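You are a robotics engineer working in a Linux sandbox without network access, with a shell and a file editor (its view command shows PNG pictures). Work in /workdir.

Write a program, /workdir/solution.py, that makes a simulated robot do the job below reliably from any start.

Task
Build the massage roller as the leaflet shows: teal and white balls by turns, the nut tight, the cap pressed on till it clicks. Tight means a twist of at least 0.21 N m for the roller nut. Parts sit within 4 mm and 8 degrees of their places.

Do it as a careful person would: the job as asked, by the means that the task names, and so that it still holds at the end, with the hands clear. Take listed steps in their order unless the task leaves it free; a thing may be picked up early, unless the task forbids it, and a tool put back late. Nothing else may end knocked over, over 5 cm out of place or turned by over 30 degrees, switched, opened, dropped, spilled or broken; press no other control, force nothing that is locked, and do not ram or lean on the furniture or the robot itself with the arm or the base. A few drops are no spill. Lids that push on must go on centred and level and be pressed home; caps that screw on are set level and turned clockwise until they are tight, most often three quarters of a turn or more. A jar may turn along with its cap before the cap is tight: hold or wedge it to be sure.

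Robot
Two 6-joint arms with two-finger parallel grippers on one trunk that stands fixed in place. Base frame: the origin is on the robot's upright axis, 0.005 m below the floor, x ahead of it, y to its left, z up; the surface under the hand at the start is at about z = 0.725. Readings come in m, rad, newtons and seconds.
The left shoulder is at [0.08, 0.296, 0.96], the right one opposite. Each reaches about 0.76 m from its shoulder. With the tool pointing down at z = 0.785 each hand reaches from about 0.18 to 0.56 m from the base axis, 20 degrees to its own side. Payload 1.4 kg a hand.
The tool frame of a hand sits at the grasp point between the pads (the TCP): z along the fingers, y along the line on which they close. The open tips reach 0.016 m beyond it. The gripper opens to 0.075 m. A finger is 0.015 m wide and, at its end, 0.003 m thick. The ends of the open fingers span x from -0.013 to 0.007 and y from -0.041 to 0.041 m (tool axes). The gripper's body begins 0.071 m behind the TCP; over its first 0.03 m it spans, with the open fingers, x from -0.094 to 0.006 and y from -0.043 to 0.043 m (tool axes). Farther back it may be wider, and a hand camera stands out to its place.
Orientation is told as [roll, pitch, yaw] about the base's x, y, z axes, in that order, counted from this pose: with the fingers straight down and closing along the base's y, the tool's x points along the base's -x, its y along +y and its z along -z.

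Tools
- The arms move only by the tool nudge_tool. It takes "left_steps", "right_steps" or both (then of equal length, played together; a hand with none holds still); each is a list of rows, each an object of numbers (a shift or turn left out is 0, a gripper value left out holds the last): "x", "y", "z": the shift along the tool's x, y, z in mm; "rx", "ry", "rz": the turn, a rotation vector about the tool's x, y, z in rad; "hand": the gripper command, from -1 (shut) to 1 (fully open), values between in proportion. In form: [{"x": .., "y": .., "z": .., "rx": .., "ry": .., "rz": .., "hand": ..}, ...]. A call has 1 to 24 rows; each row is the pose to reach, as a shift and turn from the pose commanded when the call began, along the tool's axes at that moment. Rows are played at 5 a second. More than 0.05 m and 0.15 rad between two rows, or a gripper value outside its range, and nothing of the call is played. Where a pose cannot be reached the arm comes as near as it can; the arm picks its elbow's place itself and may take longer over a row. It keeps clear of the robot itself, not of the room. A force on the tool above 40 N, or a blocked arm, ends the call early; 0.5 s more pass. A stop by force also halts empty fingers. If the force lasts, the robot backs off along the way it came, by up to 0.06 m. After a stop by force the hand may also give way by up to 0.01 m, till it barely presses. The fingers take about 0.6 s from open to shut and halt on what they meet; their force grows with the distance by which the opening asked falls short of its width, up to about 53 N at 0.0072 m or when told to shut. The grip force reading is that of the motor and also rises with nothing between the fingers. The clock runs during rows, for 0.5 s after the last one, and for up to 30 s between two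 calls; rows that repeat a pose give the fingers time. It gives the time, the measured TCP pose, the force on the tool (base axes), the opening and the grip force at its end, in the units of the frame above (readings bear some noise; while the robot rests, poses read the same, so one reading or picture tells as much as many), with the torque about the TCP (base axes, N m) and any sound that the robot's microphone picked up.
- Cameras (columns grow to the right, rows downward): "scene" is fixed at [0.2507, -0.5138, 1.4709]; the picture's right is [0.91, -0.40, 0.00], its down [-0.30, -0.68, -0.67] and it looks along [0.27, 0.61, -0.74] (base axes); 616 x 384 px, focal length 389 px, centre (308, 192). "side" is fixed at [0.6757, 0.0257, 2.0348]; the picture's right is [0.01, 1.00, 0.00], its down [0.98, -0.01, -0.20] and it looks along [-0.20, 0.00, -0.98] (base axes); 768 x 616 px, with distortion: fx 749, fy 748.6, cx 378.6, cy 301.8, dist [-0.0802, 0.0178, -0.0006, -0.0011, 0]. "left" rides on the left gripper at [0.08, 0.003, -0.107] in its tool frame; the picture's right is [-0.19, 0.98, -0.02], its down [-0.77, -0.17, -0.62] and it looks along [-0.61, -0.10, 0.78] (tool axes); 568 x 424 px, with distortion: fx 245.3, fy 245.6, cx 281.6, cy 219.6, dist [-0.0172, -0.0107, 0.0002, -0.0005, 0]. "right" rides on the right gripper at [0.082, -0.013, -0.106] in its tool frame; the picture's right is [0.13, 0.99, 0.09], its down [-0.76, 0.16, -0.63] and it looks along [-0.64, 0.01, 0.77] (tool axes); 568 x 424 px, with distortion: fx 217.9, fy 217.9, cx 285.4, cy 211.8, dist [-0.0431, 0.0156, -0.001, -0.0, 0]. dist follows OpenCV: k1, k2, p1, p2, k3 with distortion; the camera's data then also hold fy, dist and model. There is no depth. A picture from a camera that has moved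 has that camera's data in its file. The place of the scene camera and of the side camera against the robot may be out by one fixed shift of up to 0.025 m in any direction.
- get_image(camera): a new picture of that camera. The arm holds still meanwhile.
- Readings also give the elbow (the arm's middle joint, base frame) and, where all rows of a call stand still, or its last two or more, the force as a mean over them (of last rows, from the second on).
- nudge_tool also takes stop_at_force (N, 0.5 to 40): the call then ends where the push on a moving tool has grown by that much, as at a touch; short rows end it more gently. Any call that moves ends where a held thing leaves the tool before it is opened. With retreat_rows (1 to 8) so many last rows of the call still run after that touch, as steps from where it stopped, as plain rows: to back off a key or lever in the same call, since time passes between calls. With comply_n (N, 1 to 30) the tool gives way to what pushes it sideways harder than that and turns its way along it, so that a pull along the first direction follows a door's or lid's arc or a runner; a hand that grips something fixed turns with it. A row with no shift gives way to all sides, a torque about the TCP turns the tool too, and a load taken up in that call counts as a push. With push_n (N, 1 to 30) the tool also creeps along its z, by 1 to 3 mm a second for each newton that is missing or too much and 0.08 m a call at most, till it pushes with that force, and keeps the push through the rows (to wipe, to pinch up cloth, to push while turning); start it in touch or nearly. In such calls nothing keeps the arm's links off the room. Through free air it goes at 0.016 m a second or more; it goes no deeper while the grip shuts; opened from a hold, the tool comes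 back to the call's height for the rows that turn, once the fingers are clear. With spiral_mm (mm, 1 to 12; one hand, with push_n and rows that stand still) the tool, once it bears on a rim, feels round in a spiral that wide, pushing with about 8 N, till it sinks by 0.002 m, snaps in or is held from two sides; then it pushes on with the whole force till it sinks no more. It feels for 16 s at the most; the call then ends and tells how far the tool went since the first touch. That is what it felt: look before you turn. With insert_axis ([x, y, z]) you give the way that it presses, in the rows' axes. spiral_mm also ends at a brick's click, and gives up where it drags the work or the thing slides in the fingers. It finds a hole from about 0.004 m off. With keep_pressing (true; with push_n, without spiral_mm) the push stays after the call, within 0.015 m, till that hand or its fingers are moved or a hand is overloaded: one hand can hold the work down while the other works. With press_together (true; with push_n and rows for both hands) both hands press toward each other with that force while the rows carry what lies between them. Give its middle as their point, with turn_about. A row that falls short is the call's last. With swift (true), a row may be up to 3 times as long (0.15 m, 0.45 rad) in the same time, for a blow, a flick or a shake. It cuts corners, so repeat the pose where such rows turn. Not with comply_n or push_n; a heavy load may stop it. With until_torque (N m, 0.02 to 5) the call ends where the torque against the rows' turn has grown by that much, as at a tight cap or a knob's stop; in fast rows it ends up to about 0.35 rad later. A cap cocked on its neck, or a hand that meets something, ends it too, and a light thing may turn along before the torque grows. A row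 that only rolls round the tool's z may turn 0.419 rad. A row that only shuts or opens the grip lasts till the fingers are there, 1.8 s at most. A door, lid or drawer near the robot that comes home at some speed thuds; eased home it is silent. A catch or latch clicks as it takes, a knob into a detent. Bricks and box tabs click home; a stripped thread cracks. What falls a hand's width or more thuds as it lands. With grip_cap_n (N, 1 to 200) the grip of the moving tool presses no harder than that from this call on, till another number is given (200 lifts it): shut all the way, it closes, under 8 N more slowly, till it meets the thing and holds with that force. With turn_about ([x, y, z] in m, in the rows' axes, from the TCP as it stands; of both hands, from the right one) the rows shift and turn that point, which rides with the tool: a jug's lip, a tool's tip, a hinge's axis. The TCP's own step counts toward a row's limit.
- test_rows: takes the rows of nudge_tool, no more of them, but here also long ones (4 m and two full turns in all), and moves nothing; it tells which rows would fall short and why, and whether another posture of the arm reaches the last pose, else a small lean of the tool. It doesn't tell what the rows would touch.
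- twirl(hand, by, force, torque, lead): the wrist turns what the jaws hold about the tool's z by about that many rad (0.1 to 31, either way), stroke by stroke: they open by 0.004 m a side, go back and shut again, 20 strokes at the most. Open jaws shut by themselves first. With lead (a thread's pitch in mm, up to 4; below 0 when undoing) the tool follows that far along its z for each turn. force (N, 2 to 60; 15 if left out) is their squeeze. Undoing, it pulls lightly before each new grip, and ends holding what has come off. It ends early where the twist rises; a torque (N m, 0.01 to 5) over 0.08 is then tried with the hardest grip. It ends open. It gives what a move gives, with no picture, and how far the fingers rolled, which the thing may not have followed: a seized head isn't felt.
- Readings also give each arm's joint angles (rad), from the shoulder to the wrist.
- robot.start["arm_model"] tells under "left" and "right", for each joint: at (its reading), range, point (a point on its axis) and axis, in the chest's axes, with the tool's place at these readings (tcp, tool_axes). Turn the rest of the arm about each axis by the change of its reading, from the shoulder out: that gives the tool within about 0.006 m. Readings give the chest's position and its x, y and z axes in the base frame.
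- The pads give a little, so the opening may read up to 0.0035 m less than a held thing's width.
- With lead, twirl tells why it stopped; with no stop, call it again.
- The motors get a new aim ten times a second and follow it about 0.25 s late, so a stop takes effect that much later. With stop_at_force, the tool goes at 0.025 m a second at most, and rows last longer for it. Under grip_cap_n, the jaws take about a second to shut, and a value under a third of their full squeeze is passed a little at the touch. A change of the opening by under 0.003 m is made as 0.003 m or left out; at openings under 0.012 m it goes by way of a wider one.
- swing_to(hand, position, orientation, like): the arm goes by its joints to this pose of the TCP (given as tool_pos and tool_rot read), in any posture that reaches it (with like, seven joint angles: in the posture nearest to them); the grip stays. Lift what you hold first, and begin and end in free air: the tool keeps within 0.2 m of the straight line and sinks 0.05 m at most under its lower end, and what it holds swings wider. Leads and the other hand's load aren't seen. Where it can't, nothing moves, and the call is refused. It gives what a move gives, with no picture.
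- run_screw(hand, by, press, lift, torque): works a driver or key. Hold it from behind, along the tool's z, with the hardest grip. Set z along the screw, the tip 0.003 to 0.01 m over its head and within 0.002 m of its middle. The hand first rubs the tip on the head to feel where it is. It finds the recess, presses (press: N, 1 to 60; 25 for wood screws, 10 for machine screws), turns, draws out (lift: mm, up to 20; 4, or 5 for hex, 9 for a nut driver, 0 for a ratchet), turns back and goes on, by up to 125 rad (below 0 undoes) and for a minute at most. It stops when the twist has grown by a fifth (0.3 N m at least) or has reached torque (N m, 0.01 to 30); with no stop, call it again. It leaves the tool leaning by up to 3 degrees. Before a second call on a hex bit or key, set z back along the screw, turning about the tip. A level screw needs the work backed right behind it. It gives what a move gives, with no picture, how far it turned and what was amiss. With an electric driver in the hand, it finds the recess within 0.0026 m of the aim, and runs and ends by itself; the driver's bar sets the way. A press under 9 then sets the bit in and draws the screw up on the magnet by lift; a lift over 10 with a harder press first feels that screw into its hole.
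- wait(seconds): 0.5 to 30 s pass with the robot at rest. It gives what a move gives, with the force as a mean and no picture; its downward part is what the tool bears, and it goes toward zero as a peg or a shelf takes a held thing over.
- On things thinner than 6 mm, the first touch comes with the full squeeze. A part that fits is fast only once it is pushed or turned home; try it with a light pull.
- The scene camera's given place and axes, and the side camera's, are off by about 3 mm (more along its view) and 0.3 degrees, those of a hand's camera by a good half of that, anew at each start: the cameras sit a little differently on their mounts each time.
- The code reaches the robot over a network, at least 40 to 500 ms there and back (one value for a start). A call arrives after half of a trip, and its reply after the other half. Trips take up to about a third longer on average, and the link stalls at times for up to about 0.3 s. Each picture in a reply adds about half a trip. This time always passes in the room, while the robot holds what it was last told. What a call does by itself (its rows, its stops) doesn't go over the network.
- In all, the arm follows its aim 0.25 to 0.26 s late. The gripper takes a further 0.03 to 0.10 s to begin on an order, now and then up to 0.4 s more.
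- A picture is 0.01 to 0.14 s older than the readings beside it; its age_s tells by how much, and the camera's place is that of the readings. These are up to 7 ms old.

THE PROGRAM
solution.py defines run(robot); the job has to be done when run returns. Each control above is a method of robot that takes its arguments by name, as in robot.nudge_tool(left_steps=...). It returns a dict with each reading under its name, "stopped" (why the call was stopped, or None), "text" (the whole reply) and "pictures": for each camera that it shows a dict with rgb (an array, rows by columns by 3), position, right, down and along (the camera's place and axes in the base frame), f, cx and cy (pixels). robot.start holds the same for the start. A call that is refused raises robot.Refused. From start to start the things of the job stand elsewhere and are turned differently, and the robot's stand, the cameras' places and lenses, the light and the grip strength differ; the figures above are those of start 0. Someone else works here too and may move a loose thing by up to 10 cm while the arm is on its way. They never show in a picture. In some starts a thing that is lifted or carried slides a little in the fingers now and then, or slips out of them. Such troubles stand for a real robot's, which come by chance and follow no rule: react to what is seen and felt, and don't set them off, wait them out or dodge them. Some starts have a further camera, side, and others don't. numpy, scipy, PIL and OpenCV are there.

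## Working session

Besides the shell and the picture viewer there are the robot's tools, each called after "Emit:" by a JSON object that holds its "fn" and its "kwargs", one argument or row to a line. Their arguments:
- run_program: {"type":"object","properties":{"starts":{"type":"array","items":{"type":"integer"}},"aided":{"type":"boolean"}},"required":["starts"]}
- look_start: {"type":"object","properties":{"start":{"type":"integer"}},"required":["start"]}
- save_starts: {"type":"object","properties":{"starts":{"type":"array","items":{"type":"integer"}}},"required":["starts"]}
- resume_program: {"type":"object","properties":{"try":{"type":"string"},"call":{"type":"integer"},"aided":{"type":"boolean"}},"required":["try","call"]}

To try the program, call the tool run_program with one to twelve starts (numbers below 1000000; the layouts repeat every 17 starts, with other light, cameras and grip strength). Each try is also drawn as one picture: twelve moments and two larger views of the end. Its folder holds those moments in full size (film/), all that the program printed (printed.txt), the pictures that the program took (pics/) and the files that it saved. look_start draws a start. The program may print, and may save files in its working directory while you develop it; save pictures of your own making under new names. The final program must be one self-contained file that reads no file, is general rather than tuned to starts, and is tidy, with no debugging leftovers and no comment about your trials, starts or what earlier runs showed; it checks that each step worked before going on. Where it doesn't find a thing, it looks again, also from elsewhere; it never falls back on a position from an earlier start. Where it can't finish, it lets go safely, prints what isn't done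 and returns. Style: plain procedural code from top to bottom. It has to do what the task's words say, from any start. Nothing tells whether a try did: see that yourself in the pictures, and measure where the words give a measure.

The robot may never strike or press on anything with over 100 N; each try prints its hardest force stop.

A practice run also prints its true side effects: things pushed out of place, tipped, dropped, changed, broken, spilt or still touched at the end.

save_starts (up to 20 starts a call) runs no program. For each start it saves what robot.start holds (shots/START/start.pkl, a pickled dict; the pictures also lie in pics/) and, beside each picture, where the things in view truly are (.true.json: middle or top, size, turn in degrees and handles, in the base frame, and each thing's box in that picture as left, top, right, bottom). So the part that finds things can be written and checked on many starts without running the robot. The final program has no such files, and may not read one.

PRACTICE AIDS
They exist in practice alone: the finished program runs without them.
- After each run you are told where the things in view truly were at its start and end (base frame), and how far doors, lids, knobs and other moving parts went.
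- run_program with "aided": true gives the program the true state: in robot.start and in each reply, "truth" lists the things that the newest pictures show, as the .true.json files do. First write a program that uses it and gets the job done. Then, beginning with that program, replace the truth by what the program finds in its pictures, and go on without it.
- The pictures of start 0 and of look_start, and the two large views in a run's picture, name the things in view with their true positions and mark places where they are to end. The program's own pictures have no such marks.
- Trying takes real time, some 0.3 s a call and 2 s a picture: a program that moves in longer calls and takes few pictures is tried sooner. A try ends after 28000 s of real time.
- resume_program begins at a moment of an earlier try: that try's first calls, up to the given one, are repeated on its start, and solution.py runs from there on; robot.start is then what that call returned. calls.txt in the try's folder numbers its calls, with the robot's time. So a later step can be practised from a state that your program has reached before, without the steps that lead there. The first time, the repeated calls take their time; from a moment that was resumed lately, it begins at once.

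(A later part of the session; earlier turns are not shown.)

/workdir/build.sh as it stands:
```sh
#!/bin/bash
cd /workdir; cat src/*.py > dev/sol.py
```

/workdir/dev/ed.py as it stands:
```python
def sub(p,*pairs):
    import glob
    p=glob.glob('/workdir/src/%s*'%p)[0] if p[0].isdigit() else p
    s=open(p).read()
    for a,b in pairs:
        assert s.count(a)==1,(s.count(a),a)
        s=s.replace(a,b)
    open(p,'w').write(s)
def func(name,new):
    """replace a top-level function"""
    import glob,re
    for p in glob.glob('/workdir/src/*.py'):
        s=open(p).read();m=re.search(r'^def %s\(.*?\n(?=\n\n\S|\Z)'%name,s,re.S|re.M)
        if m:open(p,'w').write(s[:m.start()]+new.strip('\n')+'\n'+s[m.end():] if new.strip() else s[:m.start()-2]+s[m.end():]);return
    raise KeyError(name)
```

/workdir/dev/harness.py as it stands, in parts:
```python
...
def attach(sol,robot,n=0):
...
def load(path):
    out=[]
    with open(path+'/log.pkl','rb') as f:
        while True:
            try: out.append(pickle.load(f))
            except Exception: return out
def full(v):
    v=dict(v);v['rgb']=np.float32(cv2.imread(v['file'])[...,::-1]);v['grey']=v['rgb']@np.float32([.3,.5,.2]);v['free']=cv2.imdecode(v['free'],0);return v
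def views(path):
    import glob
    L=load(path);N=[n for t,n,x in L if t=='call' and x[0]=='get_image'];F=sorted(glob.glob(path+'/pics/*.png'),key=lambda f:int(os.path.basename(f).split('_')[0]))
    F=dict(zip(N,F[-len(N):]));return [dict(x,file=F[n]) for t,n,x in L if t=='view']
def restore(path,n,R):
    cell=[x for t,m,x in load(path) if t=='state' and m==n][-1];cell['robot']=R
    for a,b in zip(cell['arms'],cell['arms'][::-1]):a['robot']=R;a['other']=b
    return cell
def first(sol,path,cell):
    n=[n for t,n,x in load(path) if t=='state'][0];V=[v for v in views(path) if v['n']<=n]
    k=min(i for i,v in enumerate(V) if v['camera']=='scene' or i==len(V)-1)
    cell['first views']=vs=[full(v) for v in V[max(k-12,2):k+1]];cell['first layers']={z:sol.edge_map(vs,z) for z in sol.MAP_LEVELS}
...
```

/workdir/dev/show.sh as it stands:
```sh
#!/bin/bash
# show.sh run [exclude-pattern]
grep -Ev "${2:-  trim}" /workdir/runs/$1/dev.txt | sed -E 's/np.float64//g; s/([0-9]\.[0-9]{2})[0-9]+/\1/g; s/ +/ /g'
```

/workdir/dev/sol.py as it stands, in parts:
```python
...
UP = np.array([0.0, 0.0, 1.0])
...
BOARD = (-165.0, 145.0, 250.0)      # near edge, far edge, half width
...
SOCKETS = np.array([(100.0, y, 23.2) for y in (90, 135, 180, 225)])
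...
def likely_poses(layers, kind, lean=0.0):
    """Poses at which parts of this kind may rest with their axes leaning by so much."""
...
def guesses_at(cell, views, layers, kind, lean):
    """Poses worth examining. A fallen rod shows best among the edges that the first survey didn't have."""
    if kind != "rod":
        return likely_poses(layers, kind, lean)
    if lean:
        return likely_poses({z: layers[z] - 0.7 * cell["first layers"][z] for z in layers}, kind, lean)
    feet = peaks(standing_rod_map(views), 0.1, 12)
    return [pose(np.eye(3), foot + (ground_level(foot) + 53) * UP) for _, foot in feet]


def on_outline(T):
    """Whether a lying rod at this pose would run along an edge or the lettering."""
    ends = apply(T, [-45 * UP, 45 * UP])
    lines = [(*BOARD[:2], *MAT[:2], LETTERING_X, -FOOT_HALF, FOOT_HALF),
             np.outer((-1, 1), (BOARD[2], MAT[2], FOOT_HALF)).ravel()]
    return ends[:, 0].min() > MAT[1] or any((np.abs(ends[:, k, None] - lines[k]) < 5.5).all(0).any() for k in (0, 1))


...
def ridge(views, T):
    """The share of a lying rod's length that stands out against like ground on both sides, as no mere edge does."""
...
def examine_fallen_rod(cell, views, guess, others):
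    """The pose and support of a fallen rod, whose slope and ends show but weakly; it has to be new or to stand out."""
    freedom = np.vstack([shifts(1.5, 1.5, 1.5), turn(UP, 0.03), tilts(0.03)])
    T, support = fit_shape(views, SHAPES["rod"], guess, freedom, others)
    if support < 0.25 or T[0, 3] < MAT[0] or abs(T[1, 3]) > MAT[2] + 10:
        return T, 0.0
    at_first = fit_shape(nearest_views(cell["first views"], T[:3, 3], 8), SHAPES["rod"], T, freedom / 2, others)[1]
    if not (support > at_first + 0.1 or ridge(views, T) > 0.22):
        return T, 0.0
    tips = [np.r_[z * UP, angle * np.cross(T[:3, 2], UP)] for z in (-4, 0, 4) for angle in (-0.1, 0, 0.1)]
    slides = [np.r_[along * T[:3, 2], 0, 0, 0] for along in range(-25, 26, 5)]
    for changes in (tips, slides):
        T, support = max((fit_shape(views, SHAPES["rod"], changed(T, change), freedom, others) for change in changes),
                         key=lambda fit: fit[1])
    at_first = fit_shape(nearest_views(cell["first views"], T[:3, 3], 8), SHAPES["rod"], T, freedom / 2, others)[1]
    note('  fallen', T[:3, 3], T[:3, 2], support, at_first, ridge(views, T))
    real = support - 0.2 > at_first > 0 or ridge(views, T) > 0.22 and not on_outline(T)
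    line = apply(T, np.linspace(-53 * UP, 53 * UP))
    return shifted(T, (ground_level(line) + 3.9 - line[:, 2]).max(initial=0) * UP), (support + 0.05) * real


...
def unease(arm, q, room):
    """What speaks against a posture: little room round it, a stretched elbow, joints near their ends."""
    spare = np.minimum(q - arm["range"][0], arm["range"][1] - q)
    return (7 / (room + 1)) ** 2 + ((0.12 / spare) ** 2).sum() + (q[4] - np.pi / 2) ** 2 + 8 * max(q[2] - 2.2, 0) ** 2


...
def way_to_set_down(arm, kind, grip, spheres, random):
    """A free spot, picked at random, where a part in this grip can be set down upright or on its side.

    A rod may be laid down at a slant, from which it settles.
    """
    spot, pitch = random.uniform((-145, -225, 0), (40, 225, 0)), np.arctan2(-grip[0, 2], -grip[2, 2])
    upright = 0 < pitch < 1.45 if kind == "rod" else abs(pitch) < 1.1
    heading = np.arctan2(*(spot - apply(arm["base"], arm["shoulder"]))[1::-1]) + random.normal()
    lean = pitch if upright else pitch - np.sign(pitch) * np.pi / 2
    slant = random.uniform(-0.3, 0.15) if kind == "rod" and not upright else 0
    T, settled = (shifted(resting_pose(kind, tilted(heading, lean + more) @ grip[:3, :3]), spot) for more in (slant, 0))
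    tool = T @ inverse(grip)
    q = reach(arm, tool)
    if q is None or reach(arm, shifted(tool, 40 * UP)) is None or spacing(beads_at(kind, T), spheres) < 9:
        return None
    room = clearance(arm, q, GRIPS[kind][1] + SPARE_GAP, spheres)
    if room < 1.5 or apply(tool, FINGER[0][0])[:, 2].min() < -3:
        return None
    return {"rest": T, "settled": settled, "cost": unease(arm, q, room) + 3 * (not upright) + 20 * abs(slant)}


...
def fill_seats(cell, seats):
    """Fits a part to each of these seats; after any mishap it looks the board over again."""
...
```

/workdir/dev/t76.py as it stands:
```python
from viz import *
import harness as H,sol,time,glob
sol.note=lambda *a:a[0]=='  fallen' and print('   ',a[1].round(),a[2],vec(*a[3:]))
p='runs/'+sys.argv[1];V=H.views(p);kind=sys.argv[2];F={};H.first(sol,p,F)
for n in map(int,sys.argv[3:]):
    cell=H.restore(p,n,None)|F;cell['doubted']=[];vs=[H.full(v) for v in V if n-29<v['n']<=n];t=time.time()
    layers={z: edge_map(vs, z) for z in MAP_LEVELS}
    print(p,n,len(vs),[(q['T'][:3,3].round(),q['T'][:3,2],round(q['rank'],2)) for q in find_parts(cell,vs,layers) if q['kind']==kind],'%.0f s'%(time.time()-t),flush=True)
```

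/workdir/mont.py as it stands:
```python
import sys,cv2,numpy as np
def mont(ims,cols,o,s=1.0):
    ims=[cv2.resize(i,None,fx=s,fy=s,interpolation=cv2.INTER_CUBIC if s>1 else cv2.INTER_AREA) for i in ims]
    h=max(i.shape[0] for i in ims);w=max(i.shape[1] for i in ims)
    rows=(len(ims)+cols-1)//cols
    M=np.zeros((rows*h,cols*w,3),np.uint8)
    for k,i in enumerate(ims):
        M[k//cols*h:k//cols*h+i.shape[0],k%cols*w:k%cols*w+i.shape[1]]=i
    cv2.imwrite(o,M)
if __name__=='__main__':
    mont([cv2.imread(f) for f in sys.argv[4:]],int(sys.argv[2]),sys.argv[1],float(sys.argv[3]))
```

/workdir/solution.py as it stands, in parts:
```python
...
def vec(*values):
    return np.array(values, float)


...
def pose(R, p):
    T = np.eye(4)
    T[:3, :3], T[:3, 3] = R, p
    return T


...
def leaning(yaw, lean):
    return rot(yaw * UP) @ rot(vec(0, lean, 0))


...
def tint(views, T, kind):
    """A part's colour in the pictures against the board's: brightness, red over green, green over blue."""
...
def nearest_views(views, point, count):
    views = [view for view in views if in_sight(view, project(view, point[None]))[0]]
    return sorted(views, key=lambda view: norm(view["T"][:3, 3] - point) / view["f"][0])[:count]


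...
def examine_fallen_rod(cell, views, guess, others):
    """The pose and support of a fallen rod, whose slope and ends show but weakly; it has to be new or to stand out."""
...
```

View /workdir/v/a.png

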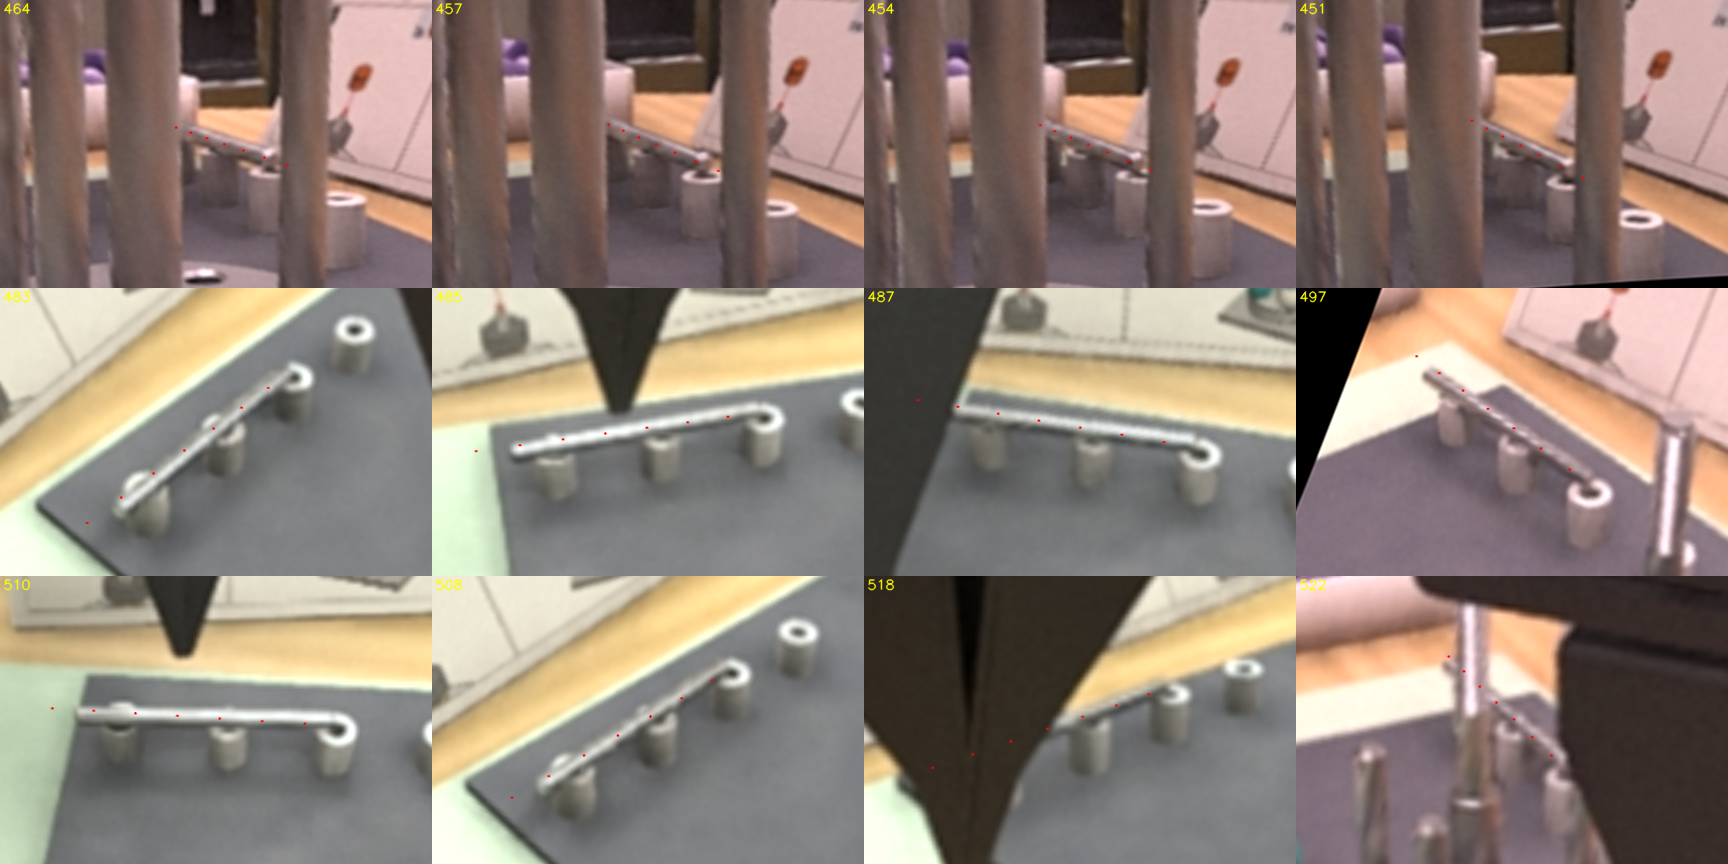

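```bash
cd /workdir; cmp solution.py old/final_033.py; cat > dev/t93.py <<'E'
from viz import *
import harness as H,sol,time
sol.note=lambda *a:a[0]=='  fallen' and print('   ',a[1].round(),a[2],vec(*a[3:]))
p='runs/031_start13';V=H.views(p);F={};H.first(sol,p,F)
N=[n for t,n,x in H.load(p) if t=='state']
for n in N[4:]:
    cell=H.restore(p,n,None)|F;vs=[H.full(v) for v in V if n-29<v['n']<=n];print(n)
    for y in (157,202):
        g=pose(leaning(np.pi/2,np.pi/2),(100,y,27));w=nearest_views(vs,g[:3,3],8)
        print(' ',y,tint(w,g,'rod'),round(examine_fallen_rod(cell,w,g,cell['fitted'])[1],2))
E
time python dev/t93.py
```

```text
200
  157 [0.3  0.01 0.03] 0.0
    [100. 188.  30.] [-0.04  1.   -0.01] [0.52 0.36 0.09]
  202 [0.39 0.02 0.04] 0.0
232
  157 [0.26 0.02 0.05] 0.0
    [ 99. 189.  27.] [-0.03  1.   -0.01] [0.54 0.39 0.04]
  202 [0.31 0.02 0.07] 0.0
261
  157 [0.25 0.02 0.05] 0.0
    [104. 184.  23.] [-0.03  1.    0.01] [0.55 0.4  0.14]
  202 [0.37 0.02 0.05] 0.0
288
  157 [0.29 0.02 0.05] 0.0
    [ 98. 188.  27.] [-0.02  1.   -0.01] [0.54 0.38 0.08]
  202 [0.37 0.01 0.05] 0.0
322
    [ 99. 180.  27.] [ 0.    1.   -0.01] [0.51 0.4  0.04]
  157 [0.33 0.01 0.05] 0.0
  202 [0.36 0.02 0.06] 0.0
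354
  157 [0.23 0.02 0.04] 0.0
  202 [0.4  0.02 0.05] 0.0
383
  157 [0.24 0.02 0.07] 0.0
    [ 96. 197.  29.] [ 0.02  1.   -0.08] [0.5  0.31 0.07]
  202 [0.46 0.02 0.06] 0.0
433
    [ 98. 180.  27.] [-0.05  1.    0.02] [0.56 0.39 0.02]
  157 [0.27 0.02 0.04] 0.0
    [ 98. 179.  27.] [-0.03  1.   -0.  ] [0.53 0.39 0.04]
  202 [0.43 0.02 0.04] 0.0
475
    [ 98. 163.  27.] [-0.03  1.    0.01] [0.58 0.34 0.01]
  157 [ 0.22  0.04 -0.02] 0.63
    [100. 176.  26.] [ 0.01  1.   -0.02] [0.57 0.4  0.02]
  202 [ 0.32  0.04 -0.02] 0.0
506
  157 [0.32 0.01 0.04] 0.0
  202 [0.42 0.01 0.04] 0.0
533
  157 [0.27 0.01 0.04] 0.0
  202 [0.44 0.01 0.04] 0.0
real	0m12.975s
user	0m11.478s
sys	0m0.483s
```

```bash
cd /workdir && python - <<'E'
import sys;sys.path.insert(0,'dev')
from ed import *
sub('35',
('''        return likely_poses({z: layers[z] - 0.7 * cell["first layers"][z] for z in layers}, kind, lean)
''','''        on_sockets = [pose(leaning(np.pi / 2, lean), (a + b) / 2 + 4 * UP) for a, b in zip(SOCKETS, SOCKETS[1:])]
        changes = {z: layers[z] - 0.7 * cell["first layers"][z] for z in layers}
        return likely_poses(changes, kind, lean) + (on_sockets if lean == np.pi / 2 else [])
'''),
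('''    real = support - 0.2 > at_first > 0 or ridge(views, T) > 0.22 and not on_outline(T)
''','''    margin = 0.2 if support < 0.5 or on_outline(T) else 0.12
    real = support - margin > at_first > 0 or ridge(views, T) > 0.22 and not on_outline(T)
'''))
sub('65',
('''    return {"rest": T, "settled": settled, "cost": unease(arm, q, room) + 3 * (not upright) + 20 * abs(slant)}
''','''    may_roll = 0 if upright else 3 + 20 * abs(slant) + 100 / (spot[0] - BOARD[0])
    return {"rest": T, "settled": settled, "cost": unease(arm, q, room) + may_roll}
'''))
E
./build.sh; python dev/t76.py 031_start13 rod 200 232 | grep -v '^    '
cat > dev/resume13.py <<'E'
import sys,os,pickle;sys.path.insert(0,'/workdir/dev')
import harness,sol
from sol import *
def run(robot):
    R=harness.attach(sol,robot,0);p='/workdir/runs/031_start13'
    cell=harness.restore(p,200,R);harness.first(sol,p,cell)
    real=sol.survey
    def survey(cell):
        if cell['surveys']>=7:raise SystemExit
        return real(cell)
    sol.survey=survey
    try:
        sol.survey(cell);print(sol.fill_seats(cell,cell['seats']))
    except SystemExit:pass
E
cp dev/resume13.py solution.py
```

```text
runs/031_start13 200 12 [(array([133., 199.,  13.]), array([-0.2 , -0.96,  0.17]), np.float64(0.58)), (array([153.,  65.,   3.]), array([-0.91, -0.4 ,  0.12]), np.float64(0.57))] 54 s
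runs/031_start13 232 10 [(array([155.,  65.,   3.]), array([-0.91, -0.39,  0.13]), np.float64(0.61)), (array([ 99., 190.,  27.]), array([-0.02,  1.  , -0.02]), np.float64(0.59))] 47 s
```

Emit:
{"fn": "resume_program", "kwargs": {
  "try": "031_start13",
  "call": 200
}}

```text
start 13: the program ran to its end; ended at 960 s after 208 calls; force stops 0; side effects: none; picture: runs/037_start13/film.png
truly, at the start (base frame, m): steel rod middle [0.587, 0.184, 0.772], turned 120.0 degrees; steel rod middle [0.569, 0.117, 0.772], turned 44.0 degrees; steel rod middle [0.582, 0.077, 0.772], turned -94.0 degrees; steel rod middle [0.558, 0.029, 0.772], turned -70.0 degrees; massage ball middle [0.428, 0.244, 0.724], turned 160.0 degrees; massage ball middle [0.462, 0.165, 0.732], turned 71.0 degrees; massage ball middle [0.459, 0.091, 0.732], turned -70.0 degrees; massage ball middle [0.38, 0.046, 0.732], turned -150.0 degrees; massage ball middle [0.433, -0.14, 0.732], turned 130.0 degrees; massage ball middle [0.413, -0.193, 0.732], turned 115.0 degrees; massage ball middle [0.395, 0.183, 0.732], turned -23.0 degrees; massage ball middle [0.309, -0.241, 0.732], turned -134.0 degrees; massage ball middle [0.35, -0.232, 0.732], turned 106.0 degrees; massage ball middle [0.376, 0.106, 0.732], turned 164.0 degrees; massage ball middle [0.417, -0.286, 0.732], turned -175.0 degrees; massage ball middle [0.254, -0.147, 0.724], turned 150.0 degrees
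truly, at the end (base frame, m): steel rod middle [0.454, -0.029, 0.784], turned 85.0 degrees; steel rod middle [0.451, -0.07, 0.784], turned 26.0 degrees; steel rod middle [0.495, -0.032, 0.784], turned 139.0 degrees; steel rod middle [0.492, -0.073, 0.784], turned -68.0 degrees; massage ball middle [0.428, 0.244, 0.724], turned 160.0 degrees; massage ball middle [0.462, 0.165, 0.732], turned 71.0 degrees; massage ball middle [0.459, 0.091, 0.732], turned -70.0 degrees; massage ball middle [0.38, 0.046, 0.732], turned -150.0 degrees; massage ball middle [0.433, -0.14, 0.732], turned 130.0 degrees; massage ball middle [0.413, -0.193, 0.732], turned 115.0 degrees; massage ball middle [0.395, 0.183, 0.732], turned -23.0 degrees; massage ball middle [0.308, -0.241, 0.732], turned -134.0 degrees; massage ball middle [0.35, -0.232, 0.732], turned 106.0 degrees; massage ball middle [0.376, 0.106, 0.732], turned 164.0 degrees; massage ball middle [0.417, -0.286, 0.732], turned -175.0 degrees; massage ball middle [0.254, -0.147, 0.724], turned 150.0 degrees
True
```

```bash
cd /workdir && dev/show.sh 037_start13 '\]   |MARK|SURVEY' | sed -E 's/array//g; s/[()]//g' | cut -c1-170; cp dev/stress_rods.py solution.py
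```

```text
[25 500] no view look_from_above
[25 500] PLAN 'right', 'rod', [156.02, 65.4 , 2.33], 0.12, [ -0.63, 0.74, 0.21, -80.98, -163.05, 15.13], [-0.8 , 3.14, 9. , 0. , 19.17]
[28 537] pick 50 0.35 [-2.56 0.84 -0.17] 93.94 True
[30 540] pick 28 0.36 [-0.37 0.66 0.02] 78.91 True
[33 545] pick 0 0.40 [0.71 0.58 0.22] 57.57 True
[37 551] gap 6.6 [-0.42 2.11 1.53]
[38 554] SET DOWN [ -0.63 0.74 0.21 -80.98 -163.05 15.13]
[44 570] MISHAP
[75 630] no view look_from_above
[75 630] PLAN 'right', 'rod', [ -90.92, -158.78, 4.4 ], 0.00, [ 20.7, -20.7, 66. ], [1.35, 0. , 1.26, 5. , 5.26]
[77 666] pick 50 0.42 [-1.5 0.34 -0.01] 112.87 True
[79 668] pick 28 0.45 [-0.09 0.08 -0. ] 108.45 True
[81 672] pick 0 0.43 [-0.15 0.17 -0. ] 84.57 True
[85 677] gap 6.6 [-2.48 -0.48 2.63]
[95 701] trimmed by [4.13 0.65 3.62] over 6.32 mouth [ 20.86 -21.15 28.18]
[101 709] trimmed by [4.15 1.85 5.22] over 10.87 mouth [ 21.59 -21.21 27.55]
[104 712] trimmed by [-2.22 -2.06 -3.94] over 15.53 mouth [ 20.85 -21.06 28.2 ]
[111 719] entered [-0.39 -0.1 -5.51]
[119 730] SITS rod 0.60 [-0.33 -0.26 -0.02]
[123 743] PLAN 'left', 'rod', [104.08, 184.14, 22.58], -0.02, [ 0.6 , 0.79, 0.12, -108.68, -0.88, 10.45], [-1.15, 3.14, 9. , 0. , 28.32]
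[125 777] pick 50 0.29 [-1.33 0.24 -0.04] 223.58 True
[127 780] pick 28 0.37 [-0.93 0.06 -0.02] 210.89 True
[129 782] pick 0 0.29 [-0.5 0.07 -0.02] 165.74 True
[134 789] gap 5.89 [ 1.57 -3.17 -4.83]
[135 792] SET DOWN [ 0.6 0.79 0.12 -108.68 -0.88 10.45]
[141 808] MISHAP
[170 868] no view look_from_above
[170 868] PLAN 'left', 'rod', [-110.02, 4.54, 5.77], -0.00, [20.7, 20.7, 66. ], [ 1.2 , 0. , -0.94, 5. , 2.9 ]
[173 905] pick 50 0.37 [0.22 1.55 0.01] 153.27 True
[175 908] pick 28 0.35 [-0.21 -0.06 -0. ] 124.24 True
[177 911] pick 0 0.32 [-0.52 -0.47 -0. ] 103.48 True
[181 917] gap 6.6 [-2.96 -0.31 3.78]
[191 940] trimmed by [ 2.71 -1.38 3.32] over 8.08 mouth [20.58 21.5 28.25]
[193 940] trimmed by [0. 0. 0.] over 11.16 mouth [20.6 21.71 28.12]
[201 950] entered [-0.36 -1.18 -6.79]
[208 959] SITS rod 0.51 [-0.08 -0.69 -0.82]
```

Emit:
{"fn": "run_program", "kwargs": {
  "starts": [300,301,302,303,304,305,306,307,308,309]
}}

```text
start 300: the program ran to its end; ended at 1394 s after 541 calls; force stops 0; side effects: none; picture: runs/038_start300/film.png
truly, at the start (base frame, m): steel rod middle [0.579, 0.201, 0.773], turned -60.0 degrees; steel rod middle [0.598, 0.115, 0.773], turned 19.0 degrees; steel rod middle [0.584, 0.093, 0.773], turned -110.0 degrees; steel rod middle [0.589, 0.032, 0.773], turned 41.0 degrees; massage ball middle [0.546, 0.273, 0.725], turned 73.0 degrees; massage ball middle [0.438, -0.28, 0.733], turned -150.0 degrees; massage ball middle [0.458, 0.147, 0.733], turned 129.0 degrees; massage ball middle [0.435, -0.189, 0.733], turned -79.0 degrees; massage ball middle [0.428, -0.131, 0.733], turned 38.0 degrees; massage ball middle [0.472, 0.063, 0.733], turned 161.0 degrees; massage ball middle [0.363, -0.327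, 0.725], turned -4.0 degrees; massage ball middle [0.36, 0.195, 0.733], turned 36.0 degrees; massage ball middle [0.34, 0.152, 0.733], turned -58.0 degrees; massage ball middle [0.37, -0.215, 0.733], turned -175.0 degrees; massage ball middle [0.376, 0.037, 0.733], turned -144.0 degrees; massage ball middle [0.353, -0.147, 0.733], turned -68.0 degrees
truly, at the end (base frame, m): steel rod middle [0.474, -0.018, 0.785], turned -86.0 degrees; steel rod middle [0.709, 0.057, 0.715], turned 171.0 degrees; steel rod middle [0.473, -0.059, 0.785], turned -101.0 degrees; steel rod middle [0.514, -0.019, 0.785], turned -125.0 degrees; massage ball middle [0.546, 0.273, 0.725], turned 73.0 degrees; massage ball middle [0.438, -0.28, 0.733], turned -150.0 degrees; massage ball middle [0.458, 0.147, 0.733], turned 129.0 degrees; massage ball middle [0.435, -0.189, 0.733], turned -79.0 degrees; massage ball middle [0.428, -0.131, 0.733], turned 38.0 degrees; massage ball middle [0.472, 0.063, 0.733], turned 161.0 degrees; massage ball middle [0.363, -0.327, 0.725], turned -4.0 degrees; massage ball middle [0.36, 0.195, 0.733], turned 36.0 degrees; massage ball middle [0.34, 0.152, 0.733], turned -58.0 degrees; massage ball middle [0.37, -0.215, 0.733], turned -175.0 degrees; massage ball middle [0.376, 0.037, 0.733], turned -144.0 degrees; massage ball middle [0.353, -0.147, 0.733], turned -68.0 degrees
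Not done: the rods.

start 301: the program ran to its end; ended at 885 s after 389 calls; force stops 0; side effects: none; picture: runs/038_start301/film.png
truly, at the start (base frame, m): steel rod middle [0.628, 0.267, 0.788], turned -167.0 degrees; steel rod middle [0.618, 0.24, 0.788], turned -48.0 degrees; steel rod middle [0.614, 0.174, 0.788], turned 178.0 degrees; steel rod middle [0.617, 0.137, 0.788], turned 113.0 degrees; massage ball middle [0.515, 0.326, 0.741], turned -65.0 degrees; massage ball middle [0.474, -0.229, 0.74], turned -161.0 degrees; massage ball middle [0.466, 0.21, 0.748], turned 67.0 degrees; massage ball middle [0.464, -0.123, 0.748], turned 166.0 degrees; massage ball middle [0.401, 0.29, 0.748], turned 97.0 degrees; massage ball middle [0.361, -0.041, 0.748], turned 42.0 degrees; massage ball middle [0.319, -0.207, 0.74], turned -157.0 degrees; massage ball middle [0.442, -0.014, 0.748], turned -133.0 degrees; massage ball middle [0.462, 0.165, 0.748], turned -99.0 degrees; massage ball middle [0.304, -0.057, 0.74], turned -51.0 degrees; massage ball middle [0.38, 0.161, 0.748], turned -11.0 degrees; massage ball middle [0.41, 0.229, 0.748], turned 17.0 degrees
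truly, at the end (base frame, m): steel rod middle [0.544, 0.033, 0.8], turned -173.0 degrees; steel rod middle [0.503, 0.036, 0.8], turned -66.0 degrees; steel rod middle [0.506, 0.076, 0.8], turned 151.0 degrees; steel rod middle [0.547, 0.074, 0.8], turned -47.0 degrees; massage ball middle [0.515, 0.326, 0.741], turned -65.0 degrees; massage ball middle [0.474, -0.229, 0.74], turned -161.0 degrees; massage ball middle [0.466, 0.21, 0.748], turned 67.0 degrees; massage ball middle [0.464, -0.123, 0.748], turned 166.0 degrees; massage ball middle [0.401, 0.29, 0.748], turned 97.0 degrees; massage ball middle [0.361, -0.041, 0.748], turned 42.0 degrees; massage ball middle [0.319, -0.207, 0.74], turned -157.0 degrees; massage ball middle [0.442, -0.014, 0.748], turned -133.0 degrees; massage ball middle [0.462, 0.165, 0.748], turned -99.0 degrees; massage ball middle [0.304, -0.057, 0.74], turned -51.0 degrees; massage ball middle [0.38, 0.161, 0.748], turned -11.0 degrees; massage ball middle [0.41, 0.229, 0.748], turned 17.0 degrees
The massage roller is built.

start 302: the program ran to its end; ended at 1513 s after 639 calls; force stops 0; side effects: none; picture: runs/038_start302/film.png
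truly, at the start (base frame, m): steel rod middle [0.587, 0.184, 0.776], turned 120.0 degrees; steel rod middle [0.569, 0.117, 0.776], turned 44.0 degrees; steel rod middle [0.582, 0.077, 0.776], turned -94.0 degrees; steel rod middle [0.558, 0.029, 0.776], turned -70.0 degrees; massage ball middle [0.428, 0.244, 0.728], turned 160.0 degrees; massage ball middle [0.462, 0.165, 0.736], turned 71.0 degrees; massage ball middle [0.459, 0.091, 0.736], turned -70.0 degrees; massage ball middle [0.38, 0.046, 0.736], turned -150.0 degrees; massage ball middle [0.433, -0.14, 0.736], turned 130.0 degrees; massage ball middle [0.413, -0.193, 0.736], turned 115.0 degrees; massage ball middle [0.395, 0.183, 0.736], turned -23.0 degrees; massage ball middle [0.309, -0.241, 0.736], turned -134.0 degrees; massage ball middle [0.35, -0.232, 0.736], turned 106.0 degrees; massage ball middle [0.376, 0.106, 0.736], turned 164.0 degrees; massage ball middle [0.417, -0.286, 0.736], turned -175.0 degrees; massage ball middle [0.254, -0.147, 0.728], turned 150.0 degrees
truly, at the end (base frame, m): steel rod middle [0.454, -0.03, 0.788], turned 85.0 degrees; steel rod middle [0.452, -0.071, 0.788], turned 13.0 degrees; steel rod middle [0.534, 0.069, 0.739], turned -80.0 degrees; steel rod middle [0.585, -0.02, 0.727], turned -160.0 degrees; massage ball middle [0.428, 0.244, 0.728], turned 160.0 degrees; massage ball middle [0.462, 0.165, 0.736], turned 71.0 degrees; massage ball middle [0.503, 0.123, 0.736], turned -74.0 degrees; massage ball middle [0.38, 0.046, 0.736], turned -150.0 degrees; massage ball middle [0.433, -0.14, 0.736], turned 130.0 degrees; massage ball middle [0.413, -0.193, 0.736], turned 115.0 degrees; massage ball middle [0.396, 0.183, 0.736], turned -23.0 degrees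; massage ball middle [0.309, -0.241, 0.736], turned -134.0 degrees; massage ball middle [0.35, -0.232, 0.736], turned 106.0 degrees; massage ball middle [0.376, 0.106, 0.736], turned 164.0 degrees; massage ball middle [0.417, -0.286, 0.736], turned -175.0 degrees; massage ball middle [0.254, -0.147, 0.728], turned 150.0 degrees
Not done: the rods.

start 303: the program ran to its end; ended at 1211 s after 511 calls; force stops 0; side effects: none; picture: runs/038_start303/film.png
truly, at the start (base frame, m): steel rod middle [0.599, 0.246, 0.789], turned 9.0 degrees; steel rod middle [0.595, 0.211, 0.789], turned -71.0 degrees; steel rod middle [0.569, 0.16, 0.789], turned -166.0 degrees; steel rod middle [0.593, 0.097, 0.789], turned 36.0 degrees; massage ball middle [0.477, 0.333, 0.741], turned -173.0 degrees; massage ball middle [0.427, -0.249, 0.741], turned 108.0 degrees; massage ball middle [0.468, 0.222, 0.749], turned 114.0 degrees; massage ball middle [0.401, -0.162, 0.749], turned 167.0 degrees; massage ball middle [0.338, 0.261, 0.749], turned -120.0 degrees; massage ball middle [0.498, 0.126, 0.749], turned 113.0 degrees; massage ball middle [0.287, -0.179, 0.741], turned -86.0 degrees; massage ball middle [0.455, -0.075, 0.749], turned -50.0 degrees; massage ball middle [0.36, -0.112, 0.749], turned 35.0 degrees; massage ball middle [0.288, -0.067, 0.741], turned 11.0 degrees; massage ball middle [0.336, 0.118, 0.749], turned 174.0 degrees; massage ball middle [0.362, 0.206, 0.749], turned 91.0 degrees
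truly, at the end (base frame, m): steel rod middle [0.466, -0.002, 0.801], turned -18.0 degrees; steel rod middle [0.507, 0.039, 0.801], turned -10.0 degrees; steel rod middle [0.466, 0.039, 0.801], turned 176.0 degrees; steel rod middle [0.507, -0.002, 0.801], turned 12.0 degrees; massage ball middle [0.477, 0.333, 0.741], turned -173.0 degrees; massage ball middle [0.427, -0.249, 0.741], turned 108.0 degrees; massage ball middle [0.468, 0.222, 0.749], turned 114.0 degrees; massage ball middle [0.401, -0.162, 0.749], turned 167.0 degrees; massage ball middle [0.338, 0.261, 0.749], turned -120.0 degrees; massage ball middle [0.405, 0.355, 0.741], turned -26.0 degrees; massage ball middle [0.287, -0.179, 0.741], turned -86.0 degrees; massage ball middle [0.455, -0.075, 0.749], turned -50.0 degrees; massage ball middle [0.36, -0.112, 0.749], turned 35.0 degrees; massage ball middle [0.288, -0.067, 0.741], turned 11.0 degrees; massage ball middle [0.336, 0.118, 0.749], turned 174.0 degrees; massage ball middle [0.362, 0.206, 0.749], turned 91.0 degrees
The massage roller is built.

start 304: the program ran to its end; ended at 1464 s after 525 calls; force stops 0; side effects: none; picture: runs/038_start304/film.png
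truly, at the start (base frame, m): steel rod middle [0.603, 0.251, 0.773], turned -173.0 degrees; steel rod middle [0.604, 0.23, 0.773], turned 124.0 degrees; steel rod middle [0.581, 0.155, 0.773], turned -65.0 degrees; steel rod middle [0.597, 0.104, 0.773], turned -4.0 degrees; massage ball middle [0.431, 0.261, 0.733], turned 126.0 degrees; massage ball middle [0.48, -0.207, 0.733], turned 69.0 degrees; massage ball middle [0.387, -0.124, 0.733], turned -112.0 degrees; massage ball middle [0.494, -0.127, 0.733], turned 72.0 degrees; massage ball middle [0.415, 0.162, 0.733], turned 73.0 degrees; massage ball middle [0.446, 0.133, 0.733], turned -162.0 degrees; massage ball middle [0.322, -0.193, 0.725], turned 158.0 degrees; massage ball middle [0.347, 0.188, 0.733], turned -59.0 degrees; massage ball middle [0.447, -0.078, 0.733], turned 85.0 degrees; massage ball middle [0.377, -0.189, 0.733], turned -110.0 degrees; massage ball middle [0.349, 0.067, 0.733], turned -54.0 degrees; massage ball middle [0.478, 0.17, 0.733], turned 64.0 degrees
truly, at the end (base frame, m): steel rod middle [0.595, 0.314, 0.72], turned 175.0 degrees; steel rod middle [0.437, 0.039, 0.752], turned 122.0 degrees; steel rod middle [0.41, 0.013, 0.785], turned -14.0 degrees; steel rod middle [0.689, 0.064, 0.716], turned 160.0 degrees; massage ball middle [0.431, 0.261, 0.733], turned 126.0 degrees; massage ball middle [0.48, -0.207, 0.733], turned 69.0 degrees; massage ball middle [0.387, -0.124, 0.733], turned -112.0 degrees; massage ball middle [0.494, -0.127, 0.733], turned 72.0 degrees; massage ball middle [0.415, 0.161, 0.733], turned 73.0 degrees; massage ball middle [0.446, 0.133, 0.733], turned -162.0 degrees; massage ball middle [0.322, -0.193, 0.725], turned 158.0 degrees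; massage ball middle [0.347, 0.188, 0.733], turned -59.0 degrees; massage ball middle [0.447, -0.078, 0.733], turned 85.0 degrees; massage ball middle [0.377, -0.189, 0.733], turned -110.0 degrees; massage ball middle [0.349, 0.067, 0.733], turned -54.0 degrees; massage ball middle [0.478, 0.17, 0.733], turned 64.0 degrees
Not done: the rods.

start 305: the program ran to its end; ended at 1334 s after 576 calls; force stops 0; side effects: none; picture: runs/038_start305/film.png
truly, at the start (base frame, m): steel rod middle [0.562, 0.361, 0.784], turned -94.0 degrees; steel rod middle [0.541, 0.334, 0.784], turned -48.0 degrees; steel rod middle [0.575, 0.269, 0.784], turned -114.0 degrees; steel rod middle [0.576, 0.227, 0.784], turned 131.0 degrees; massage ball middle [0.419, 0.354, 0.744], turned -56.0 degrees; massage ball middle [0.438, -0.148, 0.736], turned -168.0 degrees; massage ball middle [0.407, 0.289, 0.744], turned 88.0 degrees; massage ball middle [0.413, -0.028, 0.744], turned 137.0 degrees; massage ball middle [0.373, 0.091, 0.744], turned 110.0 degrees; massage ball middle [0.388, 0.222, 0.744], turned -106.0 degrees; massage ball middle [0.34, 0.3, 0.744], turned -53.0 degrees; massage ball middle [0.291, 0.344, 0.744], turned -134.0 degrees; massage ball middle [0.321, 0.187, 0.744], turned 97.0 degrees; massage ball middle [0.322, -0.079, 0.744], turned 35.0 degrees; massage ball middle [0.373, -0.045, 0.744], turned -42.0 degrees; massage ball middle [0.262, -0.001, 0.736], turned -51.0 degrees
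truly, at the end (base frame, m): steel rod middle [0.491, 0.11, 0.796], turned 4.0 degrees; steel rod middle [0.446, 0.147, 0.796], turned -102.0 degrees; steel rod middle [0.45, 0.106, 0.796], turned -129.0 degrees; steel rod middle [0.487, 0.151, 0.796], turned -5.0 degrees; massage ball middle [0.419, 0.354, 0.744], turned -56.0 degrees; massage ball middle [0.438, -0.148, 0.736], turned -168.0 degrees; massage ball middle [0.407, 0.289, 0.744], turned 88.0 degrees; massage ball middle [0.413, -0.028, 0.744], turned 137.0 degrees; massage ball middle [0.373, 0.091, 0.744], turned 110.0 degrees; massage ball middle [0.388, 0.222, 0.744], turned -106.0 degrees; massage ball middle [0.339, 0.3, 0.744], turned -53.0 degrees; massage ball middle [0.291, 0.344, 0.744], turned -134.0 degrees; massage ball middle [0.321, 0.187, 0.744], turned 97.0 degrees; massage ball middle [0.322, -0.079, 0.744], turned 35.0 degrees; massage ball middle [0.373, -0.045, 0.744], turned -42.0 degrees; massage ball middle [0.262, -0.001, 0.736], turned -51.0 degrees
The massage roller is built.

start 306: the program ran to its end; ended at 1142 s after 480 calls; force stops 0; side effects: none; picture: runs/038_start306/film.png
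truly, at the start (base frame, m): steel rod middle [0.627, 0.233, 0.78], turned -47.0 degrees; steel rod middle [0.616, 0.204, 0.78], turned 6.0 degrees; steel rod middle [0.618, 0.182, 0.78], turned -72.0 degrees; steel rod middle [0.625, 0.141, 0.78], turned 33.0 degrees; massage ball middle [0.53, 0.256, 0.74], turned -128.0 degrees; massage ball middle [0.395, -0.245, 0.732], turned -163.0 degrees; massage ball middle [0.465, 0.189, 0.74], turned 178.0 degrees; massage ball middle [0.466, 0.128, 0.74], turned 57.0 degrees; massage ball middle [0.439, -0.034, 0.74], turned -116.0 degrees; massage ball middle [0.427, -0.136, 0.74], turned -137.0 degrees; massage ball middle [0.317, -0.237, 0.732], turned -96.0 degrees; massage ball middle [0.346, -0.159, 0.74], turned 92.0 degrees; massage ball middle [0.413, 0.2, 0.74], turned 36.0 degrees; massage ball middle [0.42, 0.291, 0.74], turned -131.0 degrees; massage ball middle [0.37, 0.175, 0.74], turned -58.0 degrees; massage ball middle [0.294, -0.071, 0.732], turned 49.0 degrees
truly, at the end (base frame, m): steel rod middle [0.537, 0.018, 0.792], turned 90.0 degrees; steel rod middle [0.499, 0.062, 0.792], turned 34.0 degrees; steel rod middle [0.54, 0.059, 0.792], turned 38.0 degrees; steel rod middle [0.496, 0.021, 0.792], turned 7.0 degrees; massage ball middle [0.53, 0.255, 0.74], turned -128.0 degrees; massage ball middle [0.395, -0.245, 0.732], turned -163.0 degrees; massage ball middle [0.465, 0.189, 0.74], turned 178.0 degrees; massage ball middle [0.466, 0.128, 0.74], turned 57.0 degrees; massage ball middle [0.439, -0.034, 0.74], turned -116.0 degrees; massage ball middle [0.427, -0.136, 0.74], turned -137.0 degrees; massage ball middle [0.317, -0.237, 0.732], turned -96.0 degrees; massage ball middle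 [0.346, -0.16, 0.74], turned 92.0 degrees; massage ball middle [0.413, 0.2, 0.74], turned 36.0 degrees; massage ball middle [0.42, 0.291, 0.74], turned -131.0 degrees; massage ball middle [0.37, 0.175, 0.74], turned -58.0 degrees; massage ball middle [0.294, -0.071, 0.732], turned 49.0 degrees
The massage roller is built.

start 307: the program ran to its end; ended at 1398 s after 610 calls; force stops 0; side effects: none; picture: runs/038_start307/film.png
truly, at the start (base frame, m): steel rod middle [0.606, 0.202, 0.777], turned -66.0 degrees; steel rod middle [0.6, 0.181, 0.777], turned -80.0 degrees; steel rod middle [0.592, 0.126, 0.777], turned 142.0 degrees; steel rod middle [0.58, 0.083, 0.777], turned 78.0 degrees; massage ball middle [0.49, 0.212, 0.737], turned -144.0 degrees; massage ball middle [0.434, 0.113, 0.737], turned -163.0 degrees; massage ball middle [0.398, 0.167, 0.737], turned -29.0 degrees; massage ball middle [0.453, -0.183, 0.737], turned -28.0 degrees; massage ball middle [0.371, 0.235, 0.737], turned -46.0 degrees; massage ball middle [0.421, -0.213, 0.737], turned -153.0 degrees; massage ball middle [0.29, -0.256, 0.729], turned 124.0 degrees; massage ball middle [0.385, -0.103, 0.737], turned 150.0 degrees; massage ball middle [0.459, -0.088, 0.737], turned 36.0 degrees; massage ball middle [0.272, -0.148, 0.729], turned 14.0 degrees; massage ball middle [0.369, 0.009, 0.737], turned -64.0 degrees; massage ball middle [0.443, 0.166, 0.737], turned -45.0 degrees
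truly, at the end (base frame, m): steel rod middle [0.479, -0.023, 0.789], turned -70.0 degrees; steel rod middle [0.52, -0.025, 0.789], turned -148.0 degrees; steel rod middle [0.481, 0.018, 0.789], turned 124.0 degrees; steel rod middle [0.521, 0.016, 0.789], turned -133.0 degrees; massage ball middle [0.49, 0.212, 0.737], turned -145.0 degrees; massage ball middle [0.405, 0.079, 0.737], turned -162.0 degrees; massage ball middle [0.398, 0.167, 0.737], turned -29.0 degrees; massage ball middle [0.454, -0.183, 0.737], turned -30.0 degrees; massage ball middle [0.371, 0.235, 0.737], turned -46.0 degrees; massage ball middle [0.421, -0.213, 0.737], turned -153.0 degrees; massage ball middle [0.29, -0.256, 0.729], turned 124.0 degrees; massage ball middle [0.385, -0.103, 0.737], turned 150.0 degrees; massage ball middle [0.456, -0.155, 0.738], turned -20.0 degrees; massage ball middle [0.272, -0.148, 0.729], turned 14.0 degrees; massage ball middle [0.369, 0.009, 0.737], turned -62.0 degrees; massage ball middle [0.443, 0.166, 0.737], turned -45.0 degrees
The massage roller is built.

start 308: the program ran to its end; ended at 1471 s after 562 calls; force stops 0; side effects: none; picture: runs/038_start308/film.png
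truly, at the start (base frame, m): steel rod middle [0.603, 0.251, 0.778], turned -68.0 degrees; steel rod middle [0.611, 0.194, 0.778], turned 9.0 degrees; steel rod middle [0.589, 0.162, 0.778], turned 69.0 degrees; steel rod middle [0.586, 0.127, 0.778], turned -96.0 degrees; massage ball middle [0.326, -0.141, 0.738], turned 139.0 degrees; massage ball middle [0.411, -0.24, 0.73], turned 6.0 degrees; massage ball middle [0.474, 0.224, 0.738], turned -95.0 degrees; massage ball middle [0.433, -0.118, 0.738], turned -19.0 degrees; massage ball middle [0.369, 0.256, 0.738], turned -160.0 degrees; massage ball middle [0.444, -0.042, 0.738], turned 36.0 degrees; massage ball middle [0.305, -0.23, 0.73], turned -40.0 degrees; massage ball middle [0.401, 0.293, 0.738], turned 132.0 degrees; massage ball middle [0.375, -0.078, 0.738], turned -26.0 degrees; massage ball middle [0.453, 0.277, 0.738], turned -112.0 degrees; massage ball middle [0.35, 0.157, 0.738], turned -162.0 degrees; massage ball middle [0.509, 0.14, 0.738], turned 134.0 degrees
truly, at the end (base frame, m): steel rod middle [0.474, 0.023, 0.79], turned -95.0 degrees; steel rod middle [0.531, 0.071, 0.739], turned -125.0 degrees; steel rod middle [0.477, 0.064, 0.79], turned 41.0 degrees; steel rod middle [0.514, 0.019, 0.79], turned 94.0 degrees; massage ball middle [0.326, -0.141, 0.738], turned 139.0 degrees; massage ball middle [0.411, -0.24, 0.73], turned 6.0 degrees; massage ball middle [0.474, 0.224, 0.738], turned -95.0 degrees; massage ball middle [0.433, -0.118, 0.738], turned -19.0 degrees; massage ball middle [0.369, 0.256, 0.738], turned -160.0 degrees; massage ball middle [0.444, -0.042, 0.738], turned 36.0 degrees; massage ball middle [0.305, -0.23, 0.73], turned -40.0 degrees; massage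 ball middle [0.401, 0.293, 0.738], turned 132.0 degrees; massage ball middle [0.375, -0.078, 0.738], turned -26.0 degrees; massage ball middle [0.454, 0.277, 0.738], turned -112.0 degrees; massage ball middle [0.35, 0.157, 0.738], turned -162.0 degrees; massage ball middle [0.509, 0.14, 0.738], turned 134.0 degrees
Not done: the rods.

start 309: the program ran to its end; ended at 989 s after 427 calls; force stops 0; side effects: none; picture: runs/038_start309/film.png
truly, at the start (base frame, m): steel rod middle [0.641, 0.085, 0.774], turned 83.0 degrees; steel rod middle [0.62, 0.075, 0.774], turned 140.0 degrees; steel rod middle [0.597, 0.037, 0.774], turned -45.0 degrees; steel rod middle [0.616, -0.047, 0.774], turned 92.0 degrees; massage ball middle [0.568, 0.178, 0.726], turned 148.0 degrees; massage ball middle [0.452, -0.009, 0.734], turned -104.0 degrees; massage ball middle [0.436, -0.192, 0.734], turned 167.0 degrees; massage ball middle [0.423, -0.25, 0.734], turned -14.0 degrees; massage ball middle [0.449, 0.066, 0.734], turned 48.0 degrees; massage ball middle [0.402, -0.022, 0.734], turned -15.0 degrees; massage ball middle [0.383, -0.34, 0.734], turned -53.0 degrees; massage ball middle [0.317, 0.186, 0.726], turned -143.0 degrees; massage ball middle [0.361, -0.276, 0.734], turned 152.0 degrees; massage ball middle [0.357, -0.209, 0.734], turned -129.0 degrees; massage ball middle [0.422, -0.312, 0.734], turned -117.0 degrees; massage ball middle [0.412, 0.095, 0.734], turned -106.0 degrees
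truly, at the end (base frame, m): steel rod middle [0.522, -0.13, 0.786], turned 2.0 degrees; steel rod middle [0.481, -0.126, 0.786], turned 139.0 degrees; steel rod middle [0.486, -0.085, 0.786], turned -70.0 degrees; steel rod middle [0.526, -0.09, 0.786], turned -101.0 degrees; massage ball middle [0.568, 0.178, 0.726], turned 148.0 degrees; massage ball middle [0.452, -0.009, 0.734], turned -104.0 degrees; massage ball middle [0.436, -0.192, 0.734], turned 167.0 degrees; massage ball middle [0.443, -0.223, 0.735], turned -53.0 degrees; massage ball middle [0.449, 0.066, 0.734], turned 48.0 degrees; massage ball middle [0.402, -0.022, 0.734], turned -15.0 degrees; massage ball middle [0.383, -0.34, 0.734], turned -53.0 degrees; massage ball middle [0.317, 0.186, 0.726], turned -143.0 degrees; massage ball middle [0.361, -0.276, 0.734], turned 152.0 degrees; massage ball middle [0.357, -0.209, 0.734], turned -129.0 degrees; massage ball middle [0.422, -0.312, 0.734], turned -117.0 degrees; massage ball middle [0.412, 0.095, 0.734], turned -106.0 degrees
The massage roller is built.
```

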